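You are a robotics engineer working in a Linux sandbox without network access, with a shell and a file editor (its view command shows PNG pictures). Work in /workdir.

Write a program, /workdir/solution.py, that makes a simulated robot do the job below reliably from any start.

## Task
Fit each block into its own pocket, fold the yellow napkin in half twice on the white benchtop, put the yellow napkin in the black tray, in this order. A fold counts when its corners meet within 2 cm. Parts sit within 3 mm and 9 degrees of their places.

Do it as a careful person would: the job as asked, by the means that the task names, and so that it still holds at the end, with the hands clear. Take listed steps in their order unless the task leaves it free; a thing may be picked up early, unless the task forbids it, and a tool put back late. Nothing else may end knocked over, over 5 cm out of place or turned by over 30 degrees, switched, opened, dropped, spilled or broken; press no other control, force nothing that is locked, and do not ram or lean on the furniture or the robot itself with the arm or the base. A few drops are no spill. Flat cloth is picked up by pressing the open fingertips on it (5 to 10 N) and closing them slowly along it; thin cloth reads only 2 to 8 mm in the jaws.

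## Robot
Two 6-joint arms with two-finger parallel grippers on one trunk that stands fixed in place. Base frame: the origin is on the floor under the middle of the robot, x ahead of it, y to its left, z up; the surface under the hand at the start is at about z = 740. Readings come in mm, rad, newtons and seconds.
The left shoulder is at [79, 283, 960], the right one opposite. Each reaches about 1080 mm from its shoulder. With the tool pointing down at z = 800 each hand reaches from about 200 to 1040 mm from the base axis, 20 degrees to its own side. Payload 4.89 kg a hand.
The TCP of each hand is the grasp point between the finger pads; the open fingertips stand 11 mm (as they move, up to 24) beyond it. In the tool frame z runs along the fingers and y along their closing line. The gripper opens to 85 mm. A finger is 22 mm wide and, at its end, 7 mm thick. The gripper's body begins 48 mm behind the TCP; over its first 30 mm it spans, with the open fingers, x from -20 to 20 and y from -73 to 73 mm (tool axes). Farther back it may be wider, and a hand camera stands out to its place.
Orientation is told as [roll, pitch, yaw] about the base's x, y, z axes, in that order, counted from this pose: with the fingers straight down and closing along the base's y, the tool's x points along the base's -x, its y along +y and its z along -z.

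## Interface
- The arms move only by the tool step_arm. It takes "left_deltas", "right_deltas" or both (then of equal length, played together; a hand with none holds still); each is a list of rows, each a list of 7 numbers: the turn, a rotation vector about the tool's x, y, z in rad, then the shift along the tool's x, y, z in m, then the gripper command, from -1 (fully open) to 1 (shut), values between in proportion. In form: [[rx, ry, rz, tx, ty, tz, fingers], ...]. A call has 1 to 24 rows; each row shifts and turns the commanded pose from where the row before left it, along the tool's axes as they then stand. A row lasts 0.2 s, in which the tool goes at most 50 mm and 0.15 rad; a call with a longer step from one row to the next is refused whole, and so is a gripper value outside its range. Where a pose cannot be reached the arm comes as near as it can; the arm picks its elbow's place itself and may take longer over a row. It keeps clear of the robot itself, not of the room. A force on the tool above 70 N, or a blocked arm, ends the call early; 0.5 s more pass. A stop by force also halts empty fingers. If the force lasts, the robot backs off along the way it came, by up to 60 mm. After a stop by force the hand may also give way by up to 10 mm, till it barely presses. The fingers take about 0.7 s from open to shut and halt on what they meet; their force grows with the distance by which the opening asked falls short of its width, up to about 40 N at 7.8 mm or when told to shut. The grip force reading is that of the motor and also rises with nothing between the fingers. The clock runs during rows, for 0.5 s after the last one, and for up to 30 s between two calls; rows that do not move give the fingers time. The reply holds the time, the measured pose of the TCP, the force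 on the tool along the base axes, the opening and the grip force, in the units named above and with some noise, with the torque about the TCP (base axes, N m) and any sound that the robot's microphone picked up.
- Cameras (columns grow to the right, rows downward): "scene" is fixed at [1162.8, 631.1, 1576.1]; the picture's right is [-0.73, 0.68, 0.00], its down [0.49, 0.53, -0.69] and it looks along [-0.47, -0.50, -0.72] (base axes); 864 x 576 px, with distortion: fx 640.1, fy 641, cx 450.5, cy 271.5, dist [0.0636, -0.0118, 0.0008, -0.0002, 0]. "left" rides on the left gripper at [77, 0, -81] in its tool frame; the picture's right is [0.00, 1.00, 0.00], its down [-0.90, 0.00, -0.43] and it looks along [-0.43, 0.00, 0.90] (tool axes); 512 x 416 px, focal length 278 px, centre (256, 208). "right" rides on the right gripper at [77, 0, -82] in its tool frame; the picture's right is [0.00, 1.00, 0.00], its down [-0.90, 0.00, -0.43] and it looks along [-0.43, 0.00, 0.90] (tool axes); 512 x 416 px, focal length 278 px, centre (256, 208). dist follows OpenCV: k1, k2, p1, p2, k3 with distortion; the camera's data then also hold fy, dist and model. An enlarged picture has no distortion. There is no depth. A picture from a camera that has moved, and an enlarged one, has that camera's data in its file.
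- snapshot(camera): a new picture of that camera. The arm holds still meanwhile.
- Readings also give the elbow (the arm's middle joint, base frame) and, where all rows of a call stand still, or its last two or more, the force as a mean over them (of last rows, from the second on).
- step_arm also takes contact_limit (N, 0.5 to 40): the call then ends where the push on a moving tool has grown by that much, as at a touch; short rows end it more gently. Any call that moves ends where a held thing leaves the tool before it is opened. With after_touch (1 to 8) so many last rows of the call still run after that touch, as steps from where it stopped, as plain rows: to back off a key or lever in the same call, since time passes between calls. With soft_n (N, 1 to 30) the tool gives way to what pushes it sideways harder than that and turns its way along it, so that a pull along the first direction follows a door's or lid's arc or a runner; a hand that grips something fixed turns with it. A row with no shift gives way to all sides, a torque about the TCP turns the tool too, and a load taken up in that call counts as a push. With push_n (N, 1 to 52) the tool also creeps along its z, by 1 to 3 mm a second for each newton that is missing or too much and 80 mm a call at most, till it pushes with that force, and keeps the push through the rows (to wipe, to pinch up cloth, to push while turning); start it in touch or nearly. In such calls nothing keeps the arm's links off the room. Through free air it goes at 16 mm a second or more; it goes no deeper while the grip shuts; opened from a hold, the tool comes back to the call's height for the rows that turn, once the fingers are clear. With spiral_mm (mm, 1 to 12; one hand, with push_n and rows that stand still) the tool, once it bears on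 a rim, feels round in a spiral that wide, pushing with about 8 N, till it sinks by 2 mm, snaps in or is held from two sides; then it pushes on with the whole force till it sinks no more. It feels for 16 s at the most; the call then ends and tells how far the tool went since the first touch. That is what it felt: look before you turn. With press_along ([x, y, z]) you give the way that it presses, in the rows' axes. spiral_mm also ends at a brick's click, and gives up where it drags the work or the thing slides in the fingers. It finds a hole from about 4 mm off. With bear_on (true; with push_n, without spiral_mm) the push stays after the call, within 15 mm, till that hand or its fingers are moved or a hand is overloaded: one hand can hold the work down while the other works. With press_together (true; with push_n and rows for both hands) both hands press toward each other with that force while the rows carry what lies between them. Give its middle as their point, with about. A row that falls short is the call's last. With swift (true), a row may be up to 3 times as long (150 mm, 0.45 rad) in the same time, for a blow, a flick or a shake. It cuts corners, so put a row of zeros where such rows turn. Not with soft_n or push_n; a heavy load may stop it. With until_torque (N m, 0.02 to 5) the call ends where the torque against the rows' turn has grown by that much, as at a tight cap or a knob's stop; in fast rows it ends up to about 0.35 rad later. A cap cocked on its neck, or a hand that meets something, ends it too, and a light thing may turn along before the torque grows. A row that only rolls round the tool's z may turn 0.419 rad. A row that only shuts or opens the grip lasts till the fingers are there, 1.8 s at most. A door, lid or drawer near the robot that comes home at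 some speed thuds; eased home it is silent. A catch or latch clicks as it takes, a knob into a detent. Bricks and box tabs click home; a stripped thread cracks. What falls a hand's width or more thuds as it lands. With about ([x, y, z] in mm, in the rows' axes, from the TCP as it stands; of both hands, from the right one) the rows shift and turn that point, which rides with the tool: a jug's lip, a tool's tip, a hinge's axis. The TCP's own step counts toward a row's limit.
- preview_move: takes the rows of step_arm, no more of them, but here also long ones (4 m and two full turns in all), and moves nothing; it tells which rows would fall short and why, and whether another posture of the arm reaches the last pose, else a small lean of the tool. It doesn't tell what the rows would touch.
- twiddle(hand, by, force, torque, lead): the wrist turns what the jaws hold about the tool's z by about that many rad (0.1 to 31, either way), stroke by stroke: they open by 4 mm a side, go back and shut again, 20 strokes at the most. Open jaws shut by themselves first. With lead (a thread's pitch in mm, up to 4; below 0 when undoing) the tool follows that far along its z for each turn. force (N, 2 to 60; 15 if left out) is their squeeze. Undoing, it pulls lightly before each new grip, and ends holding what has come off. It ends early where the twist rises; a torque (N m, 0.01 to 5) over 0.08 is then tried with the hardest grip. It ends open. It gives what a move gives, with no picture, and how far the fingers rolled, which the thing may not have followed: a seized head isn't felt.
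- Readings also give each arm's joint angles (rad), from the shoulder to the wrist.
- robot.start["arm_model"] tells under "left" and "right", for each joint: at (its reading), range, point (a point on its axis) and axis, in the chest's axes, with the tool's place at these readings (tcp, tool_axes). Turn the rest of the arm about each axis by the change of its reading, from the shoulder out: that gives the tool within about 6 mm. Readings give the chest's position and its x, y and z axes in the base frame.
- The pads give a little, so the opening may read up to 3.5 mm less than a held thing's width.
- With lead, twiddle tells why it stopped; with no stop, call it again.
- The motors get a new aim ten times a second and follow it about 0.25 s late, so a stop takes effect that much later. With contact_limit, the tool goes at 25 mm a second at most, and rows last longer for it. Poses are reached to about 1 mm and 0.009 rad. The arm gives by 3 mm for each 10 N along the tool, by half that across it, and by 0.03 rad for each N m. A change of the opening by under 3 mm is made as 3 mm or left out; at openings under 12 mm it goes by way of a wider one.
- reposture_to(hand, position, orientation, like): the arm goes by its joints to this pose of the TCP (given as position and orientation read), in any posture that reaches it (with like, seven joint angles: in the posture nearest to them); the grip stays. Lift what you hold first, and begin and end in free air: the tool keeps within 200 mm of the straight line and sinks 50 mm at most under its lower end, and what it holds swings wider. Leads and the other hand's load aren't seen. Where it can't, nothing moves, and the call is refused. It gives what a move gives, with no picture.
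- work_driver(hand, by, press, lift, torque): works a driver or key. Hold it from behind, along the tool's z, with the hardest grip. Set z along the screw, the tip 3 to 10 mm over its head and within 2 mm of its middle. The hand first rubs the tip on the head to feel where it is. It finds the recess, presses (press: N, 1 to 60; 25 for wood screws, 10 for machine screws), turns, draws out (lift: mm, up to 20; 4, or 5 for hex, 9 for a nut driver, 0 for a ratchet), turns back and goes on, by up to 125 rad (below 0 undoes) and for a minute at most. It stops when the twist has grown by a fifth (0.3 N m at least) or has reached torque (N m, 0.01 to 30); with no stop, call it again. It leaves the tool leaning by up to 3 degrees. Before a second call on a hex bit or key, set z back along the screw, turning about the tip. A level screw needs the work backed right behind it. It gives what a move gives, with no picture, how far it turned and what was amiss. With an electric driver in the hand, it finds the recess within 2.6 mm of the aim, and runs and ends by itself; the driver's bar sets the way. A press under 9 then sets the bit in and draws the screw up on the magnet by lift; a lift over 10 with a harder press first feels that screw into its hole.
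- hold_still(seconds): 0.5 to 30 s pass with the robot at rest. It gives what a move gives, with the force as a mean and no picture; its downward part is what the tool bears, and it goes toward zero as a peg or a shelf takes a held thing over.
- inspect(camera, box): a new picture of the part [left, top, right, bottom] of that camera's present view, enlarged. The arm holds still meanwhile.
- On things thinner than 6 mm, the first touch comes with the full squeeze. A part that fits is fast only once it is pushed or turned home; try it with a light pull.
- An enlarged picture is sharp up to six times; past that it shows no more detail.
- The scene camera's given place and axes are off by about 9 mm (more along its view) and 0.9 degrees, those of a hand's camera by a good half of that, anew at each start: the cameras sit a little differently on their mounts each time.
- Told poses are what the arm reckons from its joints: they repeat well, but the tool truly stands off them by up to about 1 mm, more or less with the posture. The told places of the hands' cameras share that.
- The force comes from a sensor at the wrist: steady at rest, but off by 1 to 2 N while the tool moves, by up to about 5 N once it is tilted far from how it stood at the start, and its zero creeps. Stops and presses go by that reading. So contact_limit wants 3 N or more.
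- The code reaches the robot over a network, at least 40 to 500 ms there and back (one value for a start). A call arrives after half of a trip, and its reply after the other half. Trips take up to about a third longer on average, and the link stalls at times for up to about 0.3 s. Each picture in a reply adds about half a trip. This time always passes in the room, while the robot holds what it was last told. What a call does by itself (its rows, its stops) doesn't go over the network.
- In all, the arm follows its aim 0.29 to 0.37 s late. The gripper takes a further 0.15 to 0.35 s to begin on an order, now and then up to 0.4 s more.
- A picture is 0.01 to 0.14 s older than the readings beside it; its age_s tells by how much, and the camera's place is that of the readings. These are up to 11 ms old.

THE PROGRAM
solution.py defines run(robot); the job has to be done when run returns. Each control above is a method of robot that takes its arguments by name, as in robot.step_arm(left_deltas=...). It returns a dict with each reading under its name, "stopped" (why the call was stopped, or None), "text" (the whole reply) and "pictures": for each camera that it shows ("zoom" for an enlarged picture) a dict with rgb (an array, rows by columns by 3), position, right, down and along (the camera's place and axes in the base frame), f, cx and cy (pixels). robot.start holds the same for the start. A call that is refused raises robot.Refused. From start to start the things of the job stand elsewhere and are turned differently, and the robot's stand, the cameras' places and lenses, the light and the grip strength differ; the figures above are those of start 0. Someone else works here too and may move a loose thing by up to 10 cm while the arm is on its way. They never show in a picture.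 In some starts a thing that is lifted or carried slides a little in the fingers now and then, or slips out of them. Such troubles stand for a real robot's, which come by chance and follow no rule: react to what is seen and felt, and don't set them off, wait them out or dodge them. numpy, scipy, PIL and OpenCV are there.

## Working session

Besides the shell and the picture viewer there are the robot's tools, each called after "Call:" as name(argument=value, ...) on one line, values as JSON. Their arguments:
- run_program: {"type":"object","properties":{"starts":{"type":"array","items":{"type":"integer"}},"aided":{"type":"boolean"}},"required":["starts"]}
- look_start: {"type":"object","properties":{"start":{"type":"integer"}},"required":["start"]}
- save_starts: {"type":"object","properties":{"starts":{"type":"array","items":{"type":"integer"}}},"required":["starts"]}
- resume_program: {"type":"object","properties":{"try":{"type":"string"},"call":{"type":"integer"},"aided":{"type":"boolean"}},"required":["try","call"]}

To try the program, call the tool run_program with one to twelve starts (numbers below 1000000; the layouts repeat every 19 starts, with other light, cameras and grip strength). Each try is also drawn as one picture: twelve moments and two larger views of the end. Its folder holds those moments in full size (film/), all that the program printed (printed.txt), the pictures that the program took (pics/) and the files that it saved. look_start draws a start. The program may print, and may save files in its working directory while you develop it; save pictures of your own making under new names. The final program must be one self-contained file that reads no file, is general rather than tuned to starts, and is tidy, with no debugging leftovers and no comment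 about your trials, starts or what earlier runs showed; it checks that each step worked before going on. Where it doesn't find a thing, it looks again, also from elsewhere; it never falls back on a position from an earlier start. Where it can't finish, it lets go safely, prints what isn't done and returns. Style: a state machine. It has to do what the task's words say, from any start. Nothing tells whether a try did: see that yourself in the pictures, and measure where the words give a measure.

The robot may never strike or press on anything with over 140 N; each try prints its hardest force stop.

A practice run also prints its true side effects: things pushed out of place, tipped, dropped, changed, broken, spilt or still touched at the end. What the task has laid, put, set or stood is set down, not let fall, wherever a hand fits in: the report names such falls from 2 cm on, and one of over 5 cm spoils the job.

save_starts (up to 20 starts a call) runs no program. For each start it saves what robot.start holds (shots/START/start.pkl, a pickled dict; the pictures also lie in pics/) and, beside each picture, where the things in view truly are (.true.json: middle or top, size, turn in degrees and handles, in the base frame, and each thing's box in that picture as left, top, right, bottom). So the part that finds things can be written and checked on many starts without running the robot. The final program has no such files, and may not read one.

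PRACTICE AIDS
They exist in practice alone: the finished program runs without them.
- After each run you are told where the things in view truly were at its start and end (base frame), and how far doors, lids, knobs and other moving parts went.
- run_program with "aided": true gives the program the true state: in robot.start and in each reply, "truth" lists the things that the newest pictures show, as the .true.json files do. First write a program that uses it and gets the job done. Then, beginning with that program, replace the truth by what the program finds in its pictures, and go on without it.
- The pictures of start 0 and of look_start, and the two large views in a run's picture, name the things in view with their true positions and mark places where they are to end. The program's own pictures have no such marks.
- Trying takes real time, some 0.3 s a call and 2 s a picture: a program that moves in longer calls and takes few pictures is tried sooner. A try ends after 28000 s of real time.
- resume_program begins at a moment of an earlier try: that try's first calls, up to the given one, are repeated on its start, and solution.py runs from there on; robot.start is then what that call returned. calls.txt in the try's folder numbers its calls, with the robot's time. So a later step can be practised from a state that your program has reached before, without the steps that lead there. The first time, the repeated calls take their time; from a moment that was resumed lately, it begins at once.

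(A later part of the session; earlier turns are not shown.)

```bash
cd /workdir; cat src/p8*.py
```

```text
# ---------------------------------------------------------------- handling the napkin

SPREAD_OPENING = 38.0
FOLD_OPENING = 50.0
BOTH_LAYERS_OPENING = 74.0
PINCH_INSET = 18.0
HEM_INSET = 36.0
PINCH_FORCE = 7.0
FOLD_FORCE = 12.0
GATHER_DEPTH = 42.0
DRAG_HEIGHT = 62.0
FINGER_HALF = 11.0
FRONT_MARGIN = 22.0
ACROSS = -np.pi / 2
AWAY, TOWARD = 1, -1
FOLD_LEANS = (0.0, 0.15, 0.3, 0.4)
ANY_LEAN = (0.0, 0.2, -0.2, 0.38, -0.38, 0.52, -0.55)

Spot = namedtuple("Spot", "index place cornered worth")
Pair = namedtuple("Pair", "merit first second whole")
Hold = namedtuple("Hold", "yaw pitch")
Station = namedtuple("Station", "middle line span height tilt", defaults=(0.0,))
Grasp = namedtuple("Grasp", "cost places line holds opening")


def tips_at(place, height, yaw, pitch, opening=0.0):
    """The pose with the fingertips' lower edge at a height over a place on the bench."""
    tip = at_height(place, BENCH_Z + height + FINGER_HALF * abs(np.sin(pitch)))
    return tool_pose(tip, yaw, pitch).backed(tip_reach(opening))


def station_at(left, right, height=0.0):
    return Station((left + right)[:2] / 2, heading(right - left), float(length((right - left)[:2])), height)


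def lift_to(here, start):
    """Stations that lift cloth straight up and take it to the one from which it is laid down."""
    height, turning = min(start.height, 215), wrap(start.line - here.line)
    return [Station(here.middle + (start.middle - here.middle) * t, here.line + turning * t, here.span,
                    height + (start.height - height) * min(1, 2 * t)) for t in (0, 0.25, 0.5, 0.75, 1)]


def tip_of(arm):
    return arm.pose.backed(-tip_reach(arm.opening)).p


def pinch_spots(cloth, front):
    """Places just inside the outline that are worth a pinch: the ends of hems and other points that stick out."""
    outline, count = cloth.outline, len(cloth.outline)
    inner = cloth.plan.places[cloth.depth >= PINCH_INSET]
    marks = [(int(length(outline - hem.points[end]).argmin()), cornered, 1.0)
             for hem in cloth.hems for end, cornered in zip((0, -1), hem.cornered)]
    bend = cloth.bends(10)
    peaks = np.flatnonzero((bend > 0.55) & (bend == ndimage.maximum_filter1d(bend, 15, mode="wrap")))
    marks += [(int(k), False, 0.5) for k in peaks]
    marks += [(k, False, -0.5) for k in range(0, count, 6)]
    spots = []
    for index, cornered, worth in sorted(marks, key=lambda mark: (-mark[1], -mark[2])):
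        if all(min((index - s.index) % count, (s.index - index) % count) > 8 for s in spots):
            spots.append(Spot(index, inner[length(inner - outline[index]).argmin()], cornered, worth))
    return [spot for spot in spots if spot.place[0] > front + 16]


def spreading_pairs(cloth, front, rumpled, random, doubt):
    """Pairs of places to take the napkin by, with their merits: best are those far apart along one hem,
    and away from the rumpled places at which it was last held. The cloth lies to the left of the line from the first place to the second."""
    count = len(cloth.outline)
    on_hem = np.zeros(count, bool)
    for hem in cloth.hems:
        on_hem[length(cloth.outline[:, None] - hem.points).argmin(0)] = True
    spots, pairs = pinch_spots(cloth, front), []
    luck = {spot.index: doubt * random.standard_normal() - 60 * any(length(spot.place - place) < 60 for place in rumpled)
            for spot in spots}
    for a in spots:
        for b in spots:
            arc = np.arange(a.index, a.index + (b.index - a.index) % count) % count
            chord = length(cloth.outline[a.index] - cloth.outline[b.index])
            if length(a.place - b.place) > 95 and len(arc) * OUTLINE_STEP < 1.35 * NAPKIN_SIDE:
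                straight = chord / (len(arc) * OUTLINE_STEP)
                merit = min(chord, NAPKIN_SIDE) * (0.3 + 0.7 * on_hem[arc].mean()) * straight ** 1.5
                merit += 25 * (a.worth + b.worth) + 35 * (a.cornered + b.cornered) - 3 * max(0, chord - NAPKIN_SIDE - 5)
                whole = chord > 0.85 * NAPKIN_SIDE and straight > 0.9 and on_hem[arc].mean() > 0.5
                pairs.append(Pair(merit + luck[a.index] + luck[b.index], a.place, b.place, whole))
    return pairs


class NapkinHands:
    """The hands at work on the napkin. A station tells where they are: the middle between their
    fingertips, the heading of the line from the left one to the right one, their distance and height,
    and their tilt about that line."""

    def __init__(self, rig, scene):
        self.rig, self.scene = rig, scene
        self.holds = {}
        self.let_go_at = {}

    # Planning

    def lane(self):
        """The middle of the clearest square of bench at its front edge, and the room round a napkin there."""
        x = self.scene.front + FRONT_MARGIN + NAPKIN_SIDE / 2
        places = np.array([(x, y) for y in np.arange(-300, 120, 2.0)])
        room = (np.abs(places[:, None] - self.scene.obstacles()[:, :2]) - NAPKIN_SIDE / 2).max(2).min(1)
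        best = (np.minimum(room, 30) - 0.04 * np.abs(places[:, 1])).argmax()
        return places[best], room[best]

    def poses(self, station, holds=None, leaning=True):
        poses = {}
        along = towards(station.line)
        for arm, hold in (holds or self.holds).items():
            place = station.middle - arm.side * along * station.span / 2
            pose = tips_at(place, station.height, station.line + hold.yaw, hold.pitch)
            tip = pose.backed(-tip_reach(0)).p
            pose = Frame(tip, spin(station.tilt * at_height(along, 0))) @ pose.shifted(-tip)
            poses[arm] = arm.leaning_out(pose, tip) if leaning else pose
        return poses

    def hold_options(self, arm, place, line, stations, opening, swings, leans):
        """The holds that a hand can take at a place and keep through some stations, with their costs and
        poses. A swing turns the closing line from square to the hands' line; a lean tips the hand outward."""
        obstacles = self.scene.obstacles()
        options = []
        for swing, flip, lean in product(swings, (0, 1), leans):
            hold = Hold(((arm is self.rig.right) + flip) * np.pi + swing, lean if flip else -lean)
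            pose = tips_at(place, 0, line + hold.yaw, hold.pitch, opening)
            if not arm.reaches(pose, pose.raised(70)) or hand_room(pose.raised(5), opening, obstacles, True) < 4:
                continue
            later = [self.poses(station, {arm: hold})[arm] for station in stations]
            wound = [arm.angles(p)[0] - arm.angles(pose)[0] - wrap(s.line - line) for p, s in zip(later, stations)]
            if arm.reaches(*later) and np.abs(wound).max() < 1.5 and hand_room(later[-1].raised(5), 25, obstacles) > 2:
                strain = length(rotvec_of(later[-1].R.T @ self.poses(stations[-1], {arm: hold}, False)[arm].R))
                cost = abs(lean - leans[0]) + 0.6 * abs(swing) + 0.1 * flip + 3 * strain
                options.append((cost, hold, [pose] + later))
        return options

    def plan_grasp(self, places, stations, opening, swings, leans):
        """The easiest way for the two hands to pinch two places and go through some stations, or None."""
        left, right = self.rig.arms
        line = heading(places[right] - places[left])
        if abs(wrap(line - ACROSS)) > 2.0:
            return None
        if stations[0].height > 100:
            stations = lift_to(station_at(places[left], places[right]), stations[0])[:3] + stations
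        options = [self.hold_options(arm, places[arm], line, stations, opening, swings, leans) for arm in (left, right)]
        pairs = sorted(((a[0] + b[0] + 0.2 * (a[1].pitch != b[1].pitch), a, b) for a, b in product(*options)),
                       key=lambda pair: pair[0])
        for cost, a, b in pairs[:400]:
            if all(self.rig.arm_gap({left: p, right: q}) > 14 for p, q in zip(a[2], b[2])):
                return Grasp(cost, places, line, {left: a[1], right: b[1]}, opening)
        return None

    def trail(self, end, drop, way, run_up=105):
        """Stations that lay hanging cloth down behind the hands. Going away from the robot they draw it
        up over the bench's front edge, so that its lower hem cannot tuck under; coming toward the robot
        they have a run-up for that."""
        front, x = self.scene.front, end.middle[0]
        if way == AWAY:
            path = [(front - 45, drop + 45, 0), (front - 45, drop - 45, 0),
                    (front + 0.2 * drop, 0.85 * (drop - 45), 0.3), (front + 0.6 * drop, 0.4 * drop, 0.7)]
        else:
            path = [(x + drop + run_up - 50, drop + 45, 0), (x + drop + run_up - 50, drop + 10, 0), (x + drop - 60, drop - 60, 0)]
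        path += [(x - way * 45, 40, 1), (x - way * 12, end.height + 10, 1)] if end.height < 30 else []
        path += [(x, end.height, 1)]
        return [end._replace(middle=np.array([x, end.middle[1]]), height=height, tilt=end.tilt * share) for x, height, share in path]

    # Taking hold and letting go

    def together(self):
        """The holding hands, in groups that can press in one call."""
        return [[arm for arm, hold in self.holds.items() if hold.pitch == pitch]
                for pitch in {hold.pitch for hold in self.holds.values()}]

    def touch_down(self, poses):
        """Lower the fingertips on to the cloth."""
        for _ in range(3):
            touched = self.rig.move({arm: [pose.raised(-8)] for arm, pose in poses.items()}, step=5, contact_limit=4)
            height = max(arm.pose.p[2] - pose.p[2] for arm, pose in poses.items())
            if height < 12 or max(arm.force[2] for arm in poses) > 3:
                break
        if not touched or height > 18:
            raise Trouble(f"the fingertips came to rest {height:.0f} mm over the bench")

    def approach(self, grasp):
        """Bring the hands over the places of a grasp; gives their poses on the bench."""
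        rig = self.rig
        poses = {arm: tips_at(grasp.places[arm], 0, grasp.line + hold.yaw, hold.pitch, grasp.opening)
                 for arm, hold in grasp.holds.items()}
        for arm in poses:
            arm.order = grasp.opening
        if len(poses) == 2:
            rig.travel_both({arm: pose.raised(70) for arm, pose in poses.items()})
        else:
            rig.travel(*next((arm, pose.raised(70)) for arm, pose in poses.items()))
        rig.go({arm: [pose.raised(35)] for arm, pose in poses.items()}, step=20, rest=2)
        self.holds = dict(grasp.holds)
        return poses

    def press(self, poses, force):
        """Press the fingertips on the cloth, and roll each hand till its two fingers bear alike. Gives the options that keep the press."""
        free = {arm: arm.torque[0] for arm in poses}
        self.touch_down(poses)
        options = dict(push_n=force, press_along=straight_down(next(iter(poses.values()))))
        self.rig.play({arm: [arm.still()] * 3 for arm in poses}, **options)
        rolls = dict.fromkeys(poses, 0.0)
        for _ in range(8):
            rows = {}
            for arm in poses:
                bias = (arm.torque[0] - free[arm]) / (force * (arm.opening + 7) / 2000)
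                rolls[arm] = 0.008 * bias + (rolls[arm] if bias * np.sign(rolls[arm]) > 0.8 else 0) if abs(bias) > 0.35 else 0
                tip = Frame(tip_of(arm), spin(rolls[arm] * arm.pose.R[:, 0]))
                rows[arm] = [arm.row(arm.pose, tip @ arm.pose.shifted(-tip.p)), arm.still(), arm.still()]
            if not any(rolls.values()):
                break
            self.rig.play(rows, **options)
        return options

    def close_along(self, arms, pressing):
        """Shut the fingers slowly while they press, going on where a finger's sticking and slipping ends the call."""
        for _ in range(4):
            rows = {arm: [] for arm in arms}
            for order, arm in product((*np.arange(max(arm.opening for arm in arms) - 1, 12.4, -6.25), 0), arms):
                arm.order = min(order, arm.opening)
                rows[arm].append(arm.still())
            if not self.rig.play(rows, **pressing):
                break

    def pinch(self, grasp, force, first=None):
        """Press the open fingertips on the cloth and close them slowly along it, with one hand first if it is named."""
        poses = self.approach(grasp)
        for arms in [[first], [self.rig.other(first)]] if first else self.together():
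            self.close_along(arms, self.press({arm: poses[arm] for arm in arms}, force))
        self.check_held()

    def check_held(self, least=-1.0):
        for arm in self.holds:
            if not least < arm.opening < 14:
                raise Trouble(f"the {arm.name} jaws read {arm.opening:.1f} mm, which is not a good pinch of cloth")

    def lay_hem(self, station, way):
        """Come down while backing off, which lays the hem beyond the pinch outward, and let go."""
        low = station._replace(middle=station.middle - (way * 28, 0), height=5)
        self.carry([low._replace(height=10), low], step=8)
        self.rig.set_fingers({arm: 24 for arm in self.holds})
        self.withdraw(28 * UP)

    def slip_off(self, outward, depth):
        """Open the fingers a little and draw them off the fold."""
        self.rig.set_fingers({arm: 22 for arm in self.holds})
        self.withdraw(depth * at_height(outward, 0) + 6 * UP)

    def withdraw(self, shift):
        paths = {arm: [arm.pose.shifted(shift), arm.pose.shifted(shift).raised(100)] for arm in self.holds}
        self.let_go_at = {arm: tip_of(arm)[:2] for arm in self.holds}
        self.holds = {}
        if self.rig.move(paths, step=(10, 35)):
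            self.rig.go(paths, step=(10, 35))

    # Carrying

    def station(self):
        a, b = (tip_of(arm) for arm in self.rig.arms)
        return station_at(a, b, (a[2] + b[2]) / 2 - BENCH_Z)

    def paths(self, stations):
        poses = [self.poses(station) for station in stations]
        return {arm: [pose[arm] for pose in poses] for arm in self.holds}

    def carry(self, stations, step=20):
        self.rig.go(self.paths(stations), step)
        self.check_held()

    def hang(self, here, start):
        stations = lift_to(here, start)
        self.carry([here._replace(height=20), stations[0]], step=(10, 20))
        self.carry(stations[1:], step=25)

    def draw_taut(self, station):
        """Move the hands apart till the cloth between them pulls; gives their distance."""
        def pull():
            return (self.rig.left.force - self.rig.right.force)[:2] @ towards(station.line) / 2

        slack = pull()
        for _ in range(3):
            stopped = self.rig.move(self.paths([station._replace(span=NAPKIN_SIDE + 10)]), 5, contact_limit=3.5)
            self.check_held()
            if not stopped or pull() - slack > 1.0:
                break
        return self.station().span

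    # The steps

    def plan_spread(self, pairs):
        """The best grasp for spreading, its stations, and the way in which they trail the cloth. A whole
        hem should trail on the side on which the napkin lay, or else it ends up curled over."""
        left, right = self.rig.arms
        lane, _ = self.lane()
        choices = []
        for pair, way, kept in product(pairs, (AWAY, TOWARD), (True, False)):
            ends = np.array([pair.first, pair.second])
            inset = HEM_INSET if pair.whole and kept else PINCH_INSET
            along = unit(pair.second - pair.first)
            ends += (inset - PINCH_INSET) * left_of(along) + 5 * np.array([along, -along])
            places = dict(zip((right, left) if (way == AWAY) == kept else (left, right), ends))
            merit = pair.merit + 20 * (way == AWAY) + kept * (60 if pair.whole else 10)
            choices += [(merit - cost, places, inset, way, run_up) for cost, run_up in ((0, 105), (25, 40))[:1 + (way == TOWARD)]]
        for _, places, inset, way, run_up in sorted(choices, key=lambda choice: -choice[0])[:300]:
            end = Station(lane + (way * (NAPKIN_SIDE / 2 - inset - 9) - 9, 0), ACROSS, NAPKIN_SIDE - 2 * PINCH_INSET, inset + 10)
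            stations = self.trail(end, NAPKIN_SIDE - inset, way, run_up)
            narrow = max(length(places[left] - places[right]), 170)
            checked = [stations[0]._replace(span=narrow), stations[0], end._replace(span=narrow), end._replace(height=5)]
            grasp = self.plan_grasp(places, checked, SPREAD_OPENING, (0, 0.4, -0.4, 0.8, -0.8), ANY_LEAN)
            if grasp:
                return grasp, stations, way
        return None

    def spread(self, grasp, stations, way):
        """Take the napkin by two places, draw it taut between them, and trail it on to the bench."""
        self.pinch(grasp, PINCH_FORCE)
        here = self.station()
        over_bench = stations[0]._replace(middle=np.maximum(stations[0].middle, (self.scene.front + 90, -np.inf)))
        self.hang(here._replace(span=here.span - 10), over_bench)
        span = min(self.draw_taut(over_bench) - 8, stations[0].span + 4)
        stations = [station._replace(span=span) for station in stations]
        self.carry(stations)
        self.lay_hem(stations[-1], way)

    def plan_tug(self, anchor, place, by):
        """A grasp with which one hand holds the cloth down while the other draws a place away from it,
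        and that other hand; or None."""
        way, plans = unit(place - anchor), []
        for puller, reach in product(self.rig.arms, (1.0, 0.6)):
            places = {puller: place, self.rig.other(puller): place + max(reach * length(place - anchor), 150) * -way}
            left, right = (places[arm] + (arm is puller) * by * way for arm in self.rig.arms)
            grasp = self.plan_grasp(places, [station_at(left, right)], 0.0, (0, 0.8, -0.8, 1.57, -1.57), ANY_LEAN)
            if grasp:
                plans.append((grasp.cost + abs(grasp.holds[puller].pitch) + 3 * (1 - reach), grasp, puller))
        return min(plans, key=lambda plan: plan[0])[1:] if plans else None

    def tug(self, grasp, puller, by):
        """Smooth the cloth between the two hands' shut fingers."""
        rig, holder = self.rig, self.rig.other(puller)
        way = at_height(unit(grasp.places[puller] - grasp.places[holder]), 0)
        poses = self.approach(grasp)
        self.touch_down(poses)
        rig.play({holder: [holder.still()] * 3}, push_n=14, bear_on=True, press_along=straight_down(holder.pose))
        count = int(by / 6) + 2
        rows = [puller.still()] * 3 + [puller.row(puller.pose, puller.pose.shifted(way * by / count))] * count
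        rig.play({puller: rows + [puller.still()]}, push_n=9, press_along=straight_down(puller.pose))
        self.withdraw(25 * UP)

    def plan_fold(self, first, second, opening):
        """A grasp at the two ends of a fold, for the left and the right hand, or None."""
        stations = self.fold_stations(length(first - second), opening)
        return self.plan_grasp(dict(zip(self.rig.arms, (first, second))), [stations[0], stations[-1]], opening, (0,), FOLD_LEANS)

    def fold_stations(self, span, opening):
        drop = (NAPKIN_SIDE - opening) / 2 + 5
        x = self.scene.front + FRONT_MARGIN + 12 + drop + 40 * (span < NAPKIN_SIDE / 2)
        return self.trail(Station(np.array([x, self.lane()[0][1]]), ACROSS, span, 12, -0.45), drop, AWAY)

    def fold(self, grasp, first=None):
        """Lift the napkin by the line of the fold so that its halves hang together, and trail it down."""
        self.pinch(grasp, FOLD_FORCE, first)
        here = self.station()
        start = self.fold_stations(here.span, grasp.opening)[0]
        self.hang(here, start)
        span = here.span if first else self.draw_taut(start) - 4
        self.carry(self.fold_stations(span, grasp.opening), step=15)
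        self.slip_off((AWAY, 0), grasp.opening / 2)

    def gather(self, arm, hold, edge, inward, thickness):
        """Take all layers at a folded edge: one finger holds them down, and the other one pushes the edge up to it."""
        deep, rig = GATHER_DEPTH, self.rig
        inner = at_height(edge + deep * inward, BENCH_Z + thickness)
        axis = np.cross(at_height(inward, 0), UP)

        def pose_at(opening):
            pose = tips_at(inner[:2] - inward * opening / 2, thickness, heading(left_of(inward)) + hold.yaw, hold.pitch, deep + 6)
            return Frame(inner, spin(np.arctan(thickness / (max(opening, 13) + 7)) * axis)) @ pose.shifted(-inner)

        orders = (*np.linspace(deep + 6, 13, 7), 0)
        arm.order, first = orders[0], pose_at(orders[0])
        rig.travel(arm, first.raised(35))
        self.holds = {arm: hold}
        self.touch_down({arm: first})
        rows = [arm.still()]
        for before, arm.order in zip(orders, orders[1:]):
            rows += [arm.row(pose_at(before), pose_at(max(arm.order, 8))), arm.still()]
        rig.play({arm: rows}, push_n=10, press_along=straight_down(first))
        self.check_held(least=3.2)

    def stow(self, edge, inward):
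        """Take the folded napkin by the middle of a folded edge, and draw it low over a wall of the tray into it."""
        tray, arm = self.scene.tray, self.rig.right
        way = min(map(towards, tray.yaw + np.arange(4) * np.pi / 2), key=lambda way: way @ inward)
        line, rim, last = heading(left_of(inward)), -TRAY_HALF, TRAY_HALF - 22 - GATHER_DEPTH
        path = [(rim - 10, DRAG_HEIGHT, 0.6), (rim + 40, DRAG_HEIGHT, 0.6), (last - 40, 36, 0.5), (last, TRAY_FLOOR + 12, 0.3)]
        stations = [Station(tray.p[:2] + way * run, heading(way) + ACROSS, 0, height, -tilt) for run, height, tilt in path]
        options = self.hold_options(arm, edge + 20 * inward, line, [stations[0], stations[-1]], FOLD_OPENING, (0,), ANY_LEAN[:3])
        if not options:
            raise Trouble("the folded napkin cannot be taken to the tray from where it lies")
        self.gather(arm, min(options, key=lambda option: option[0])[1], edge, inward, 2.0)
        tip = tip_of(arm)[:2]
        rise = [Station(tip - 6 * inward, line, 0, 14, -0.1), Station(tip - 38 * inward, line, 0, DRAG_HEIGHT - 4, -0.55)]
        self.carry(rise + stations, step=10)
        self.rig.set_fingers({arm: 26})
        self.withdraw(8 * at_height(way, 0) + 25 * UP)

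    def shift_tray(self, by):
        """Draw the tray sideways with the shut fingers against the inside of its wall."""
        rig, arm, tray = self.rig, self.rig.right, self.scene.tray
        side = np.sign(by)
        start = tips_at(tray.p[:2] + (0, side * (TRAY_HALF - 32)), TRAY_FLOOR + 8, 0, 0)
        arm.order = 0
        rig.travel(arm, start.raised(45))
        if rig.move({arm: [start]}, step=5, contact_limit=5):
            rig.go({arm: [arm.pose.raised(60)]})
            raise Trouble("the fingers met something over the tray")
        end = start.shifted((0, by + side * 19, 0))
        rig.go({arm: [end, end.shifted((0, -side * 10, 0)), end.shifted((0, -side * 10, 110))]}, step=(5, 10, 35))
        self.scene.tray = tray.shifted((0, by, 0))

    def lone_trail(self, arm):
        """Stations along a diagonal of the lane for cloth that hangs from one hand."""
        middle, half = self.lane()[0], np.array([130.0, arm.side * 130.0])
        return [Station(middle + share * half, ACROSS, 0, height) for share, height in ((1, 470), (1, 430), (-0.6, 70), (-0.9, 40))]

    def lay_from_one_hand(self, arm):
        """Let the napkin hang from one hand, and trail it on to the bench."""
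        stations, tip = self.lone_trail(arm), tip_of(arm)
        self.carry([Station(tip[:2], ACROSS, 0, max(260, tip[2] - BENCH_Z))] + stations, step=25)
        self.lay_hem(stations[-1], TOWARD)

    def shake_out(self, places):
        """Lift the napkin by the first of some places that a hand can pinch, so that it falls open."""
        for place, arm in product(places, self.rig.arms[::-1]):
            stations = self.lone_trail(arm)[::3]
            options = self.hold_options(arm, place, ACROSS, stations, SPREAD_OPENING, (0, 0.8, -0.8, 1.57), ANY_LEAN[:5])
            if options:
                cost, hold, _ = min(options, key=lambda option: option[0])
                self.rig.park(self.rig.other(arm))
                self.pinch(Grasp(cost, {arm: place}, ACROSS, {arm: hold}, SPREAD_OPENING), PINCH_FORCE)
                self.lay_from_one_hand(arm)
                return
        raise Trouble("no place of the napkin can be pinched")

    def put_down(self):
        """Set down whatever cloth the hands still hold, and lift them."""
        rig = self.rig
        holding = [arm for arm in self.holds if 0.2 < arm.opening < 14]
        if holding and tip_of(holding[0])[2] > BENCH_Z + 60:
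            arm, other = holding[0], rig.other(holding[0])
            if other in self.holds:
                rig.set_fingers({other: SPREAD_OPENING})
                rig.go({other: [other.pose.raised(40).shifted((0, other.side * 80, 0))]})
                rig.park(other)
            self.holds = {arm: Hold(tool_angles(arm.pose)[0] - ACROSS, self.holds[arm].pitch)}
            self.lay_from_one_hand(arm)
        elif self.holds:
            rig.set_fingers({arm: SPREAD_OPENING for arm in self.holds})
            self.withdraw(20 * UP)
```

```bash
cd /workdir; cat src/p9*.py
```

```text
# ---------------------------------------------------------------- the job

class State(Enum):
    SURVEY = auto()
    FIND_BLOCKS = auto()
    CHOOSE_BLOCK = auto()
    TAKE_BLOCK = auto()
    FIT_BLOCK = auto()
    STAGE_BLOCK = auto()
    LOOK_AT_NAPKIN = auto()
    MAKE_ROOM = auto()
    SHAKE_OUT = auto()
    SPREAD = auto()
    SMOOTH = auto()
    FOLD_ONCE = auto()
    CHECK_HALF = auto()
    FOLD_TWICE = auto()
    CHECK_QUARTER = auto()
    STOW = auto()
    CHECK_TRAY = auto()
    DONE = auto()


VISITS_ALLOWED = {State.SURVEY: 3, State.FIND_BLOCKS: 16, State.CHOOSE_BLOCK: 45, State.TAKE_BLOCK: 45,
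                  State.FIT_BLOCK: 25, State.STAGE_BLOCK: 12, State.LOOK_AT_NAPKIN: 60, State.MAKE_ROOM: 3,
                  State.SHAKE_OUT: 3, State.SPREAD: 12, State.SMOOTH: 40, State.FOLD_ONCE: 3, State.CHECK_HALF: 20, State.FOLD_TWICE: 3,
                  State.CHECK_QUARTER: 20, State.STOW: 4, State.CHECK_TRAY: 8}
BLOCK_STATES = (State.FIND_BLOCKS, State.CHOOSE_BLOCK, State.TAKE_BLOCK, State.FIT_BLOCK, State.STAGE_BLOCK)
AFTER_TROUBLE = {State.SURVEY: State.SURVEY, State.CHECK_HALF: State.CHECK_HALF, State.FOLD_TWICE: State.CHECK_HALF,
                 State.CHECK_QUARTER: State.CHECK_QUARTER, State.STOW: State.CHECK_QUARTER,
                 State.CHECK_TRAY: State.CHECK_TRAY, **dict.fromkeys(BLOCK_STATES, State.FIND_BLOCKS)}


class Job:
    """The state machine. Each state's method gives the next state, or raises Trouble."""

    def __init__(self, robot):
        self.rig = Rig(robot)
        self.scene = Scene(self.rig)
        self.block_hand = BlockHand(self.rig, self.scene)
        self.napkin_hands = NapkinHands(self.rig, self.scene)
        self.random = np.random.default_rng(0)
        self.napkin_hint = self.sheet = self.pale_on_top = self.closed_corner = self.pleat = None
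        self.tray_shift = 0.0
        self.poor_spreads = self.tugs = 0
        self.stowed = False
        self.visits = dict.fromkeys(State, 0)

    def run(self, state=State.SURVEY):
        while state is not State.DONE:
            self.visits[state] += 1
            if self.visits[state] > VISITS_ALLOWED[state]:
                break
            try:
                state = getattr(self, state.name.lower())()
            except Trouble as trouble:
                print(f"{state.name}: {trouble}")
                self.free_hands()
                state = AFTER_TROUBLE.get(state, State.LOOK_AT_NAPKIN)
        self.free_hands()
        self.report(state)

    def report(self, state):
        undone = [f"the {shape.name} block is not in its pocket" for shape in SHAPES if shape not in self.scene.seated]
        if not self.stowed:
            undone.append("the napkin is not in the tray, folded twice")
        print(f"Gave up at {state.name}: {'; '.join(undone)}." if undone else "Done.")

    def free_hands(self):
        """Set down whatever is held, and lift the hands clear."""
        hand = self.block_hand
        try:
            if hand.hold is not None and hand.arm.opening > 8:
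                hand.set_aside()
            hand.hold = None
            self.napkin_hands.put_down()
        except Trouble as trouble:
            print(f"letting go: {trouble}")

    def survey(self):
        scene = self.scene
        self.rig.park(self.rig.right)
        scene.find_board()
        scene.calibrate()
        scene.find_front()
        scene.find_napkin()
        if scene.tray is None:
            scene.find_tray()
        return State.FIND_BLOCKS

    def find_blocks(self):
        scene = self.scene
        self.rig.left.order = FULL_OPENING
        scene.loose = {}
        scene.check_pockets()
        if len(scene.seated) == len(SHAPES):
            return State.DONE if self.stowed else State.LOOK_AT_NAPKIN
        scene.find_blocks()
        return State.CHOOSE_BLOCK

    def choose_block(self):
        if not self.scene.loose:
            return State.FIND_BLOCKS
        self.block_hand.plan()
        return State.TAKE_BLOCK

    def take_block(self):
        hand = self.block_hand
        if hand.take():
            return State.FIT_BLOCK if hand.for_pocket else State.STAGE_BLOCK
        self.scene.refind(hand.shape)
        return State.CHOOSE_BLOCK if hand.shape in self.scene.loose else State.FIND_BLOCKS

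    def fit_block(self):
        hand = self.block_hand
        if not hand.fit():
            raise Trouble(f"the {hand.shape.name} block will not go into its pocket")
        return State.CHOOSE_BLOCK if hand.check_seated() else State.FIND_BLOCKS

    def stage_block(self):
        self.block_hand.set_down(self.block_hand.grip.goal)
        return State.CHOOSE_BLOCK

    def see_napkin(self):
        self.rig.left.order = FULL_OPENING
        self.rig.park(self.rig.right)
        hint, self.napkin_hint = self.napkin_hint, None
        self.sheet = Sheet(self.scene.find_napkin(hint))
        return self.sheet

    def look_at_napkin(self):
        sheet = self.see_napkin()
        if self.napkin_hands.lane()[1] < 8 and not self.tray_shift:
            return State.MAKE_ROOM
        if self.tugs and sheet.cloth.area > 0.72 * NAPKIN_SIDE ** 2 or any(sheet.open_from(side) for side in range(4)):
            return State.SMOOTH
        self.poor_spreads = self.poor_spreads + 1 if sheet.cloth.area < 0.6 * NAPKIN_SIDE ** 2 else 0
        return State.SHAKE_OUT if self.poor_spreads > 4 else State.SPREAD

    def make_room(self):
        self.tray_shift = -min(42.0, 2 * (16 - self.napkin_hands.lane()[1]))
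        self.napkin_hands.shift_tray(self.tray_shift)
        return State.LOOK_AT_NAPKIN

    def shake_out(self):
        cloth, hands = self.scene.napkin, self.napkin_hands
        spots = sorted(pinch_spots(cloth, self.scene.front), key=lambda spot: -spot.cornered - spot.worth - self.random.random())
        inner = [spot.place + 10 * unit(cloth.middle - spot.place) for spot in spots]
        if self.closed_corner is not None:
            inner.sort(key=lambda place: -length(place - self.closed_corner))
        self.napkin_hint, self.poor_spreads, self.closed_corner = hands.lane()[0], 0, None
        hands.shake_out(inner + [cloth.middle])
        return State.LOOK_AT_NAPKIN

    def spread(self):
        scene, hands = self.scene, self.napkin_hands
        doubt = min(4 + 2 * self.visits[State.SPREAD], 25)
        plan = hands.plan_spread(spreading_pairs(scene.napkin, scene.front, hands.let_go_at.values(), self.random, doubt))
        if plan is None:
            return State.SHAKE_OUT
        self.napkin_hint, self.tugs = hands.lane()[0], 0
        hands.spread(*plan)
        self.pleat = np.mean(list(hands.let_go_at.values()), 0)
        return State.LOOK_AT_NAPKIN

    def smooth(self):
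        """Draw out the pleat that the spreading has left, and then square the weave."""
        hands, pleat = self.napkin_hands, self.sheet.cloth.middle if self.pleat is None else self.pleat
        edge, diagonal = (max(slacks, key=lambda slack: slack.amount) for slacks in self.sheet.slacks())
        if edge.amount < 8 + self.tugs and diagonal.amount < 4 + self.tugs / 2:
            return State.FOLD_ONCE
        slack = edge if edge.amount >= 8 + self.tugs else diagonal
        anchor, place = sorted(slack.ends, key=lambda end: -length(end - pleat))
        plan = self.tugs < 7 and hands.plan_tug(anchor, place, slack.amount + 6)
        if not plan:
            return State.SPREAD
        self.tugs += 1
        hands.tug(*plan, slack.amount + 6)
        return State.LOOK_AT_NAPKIN

    def fold_once(self):
        sheet, hands, plans = self.sheet, self.napkin_hands, []
        for side, on_top in product(range(4), (True, False)):
            weave = sheet.open_from(side)
            if weave:
                ends = sheet.fold_ends(weave, NAPKIN_SIDE / 2, 17)
                grasp = hands.plan_fold(*(ends[::-1] if on_top else ends), FOLD_OPENING)
                if grasp:
                    cost = grasp.cost + 0.2 * abs(wrap(grasp.line - ACROSS)) + 0.05 * weave.lacks[:, int(not on_top)].max()
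                    plans.append((cost, grasp, weave.pale_first == on_top))
        if not plans:
            return State.SPREAD
        _, grasp, self.pale_on_top = min(plans, key=lambda plan: plan[0])
        self.napkin_hint = hands.lane()[0] - (NAPKIN_SIDE / 4, 0)
        hands.fold(grasp)
        return State.CHECK_HALF

    def check_half(self):
        sheet = self.see_napkin()
        side = sheet.side_facing((-1, 0))
        if not sheet.measures(NAPKIN_SIDE - 3, NAPKIN_SIDE / 2, 16, side):
            return State.SPREAD
        return State.FOLD_TWICE

    def fold_twice(self):
        sheet, hands = self.sheet, self.napkin_hands
        side = sheet.side_facing((-1, 0))
        weave = sheet.weave(side, 4, least=-14)
        sticking_out = np.minimum(weave.lacks[0], 0)
        hems, crease = sheet.fold_ends(weave, (NAPKIN_SIDE + sticking_out[0] - sticking_out[1]) / 2, 17)
        grasp = hands.plan_fold(hems, crease, BOTH_LAYERS_OPENING)
        if grasp is None:
            return State.SPREAD
        self.napkin_hint = hands.lane()[0] - (NAPKIN_SIDE / 8, 0)
        hands.fold(grasp, first=self.rig.right)
        self.closed_corner = hands.let_go_at[self.rig.right]
        return State.CHECK_QUARTER

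    def check_quarter(self):
        sheet = self.see_napkin()
        return State.STOW if sheet.measures(NAPKIN_SIDE / 2 + 5, NAPKIN_SIDE / 2 + 5, 25) else State.SHAKE_OUT

    def stow(self):
        sheet, hands = self.sheet, self.napkin_hands
        if self.tray_shift:
            hands.shift_tray(-self.tray_shift)
            self.tray_shift = 0.0
            return State.CHECK_QUARTER
        outward = sheet.outward(sheet.side_facing((0, -1)))
        self.rig.park(self.rig.left)
        hands.stow(sheet.cloth.rim(sheet.corners.mean(0), outward), -outward)
        self.napkin_hint = self.scene.tray.p[:2]
        return State.CHECK_TRAY

    def check_tray(self):
        cloth = self.see_napkin().cloth
        beyond = outside_by(TRAY_OUTLINE, self.scene.tray.local(at_height(cloth.outline, BENCH_Z))[:, :2]).max()
        self.stowed = beyond < 20 and cloth.area < 0.32 * NAPKIN_SIDE ** 2
        return State.FIND_BLOCKS if self.stowed else State.SHAKE_OUT


def run(robot):
    Job(robot).run()
```

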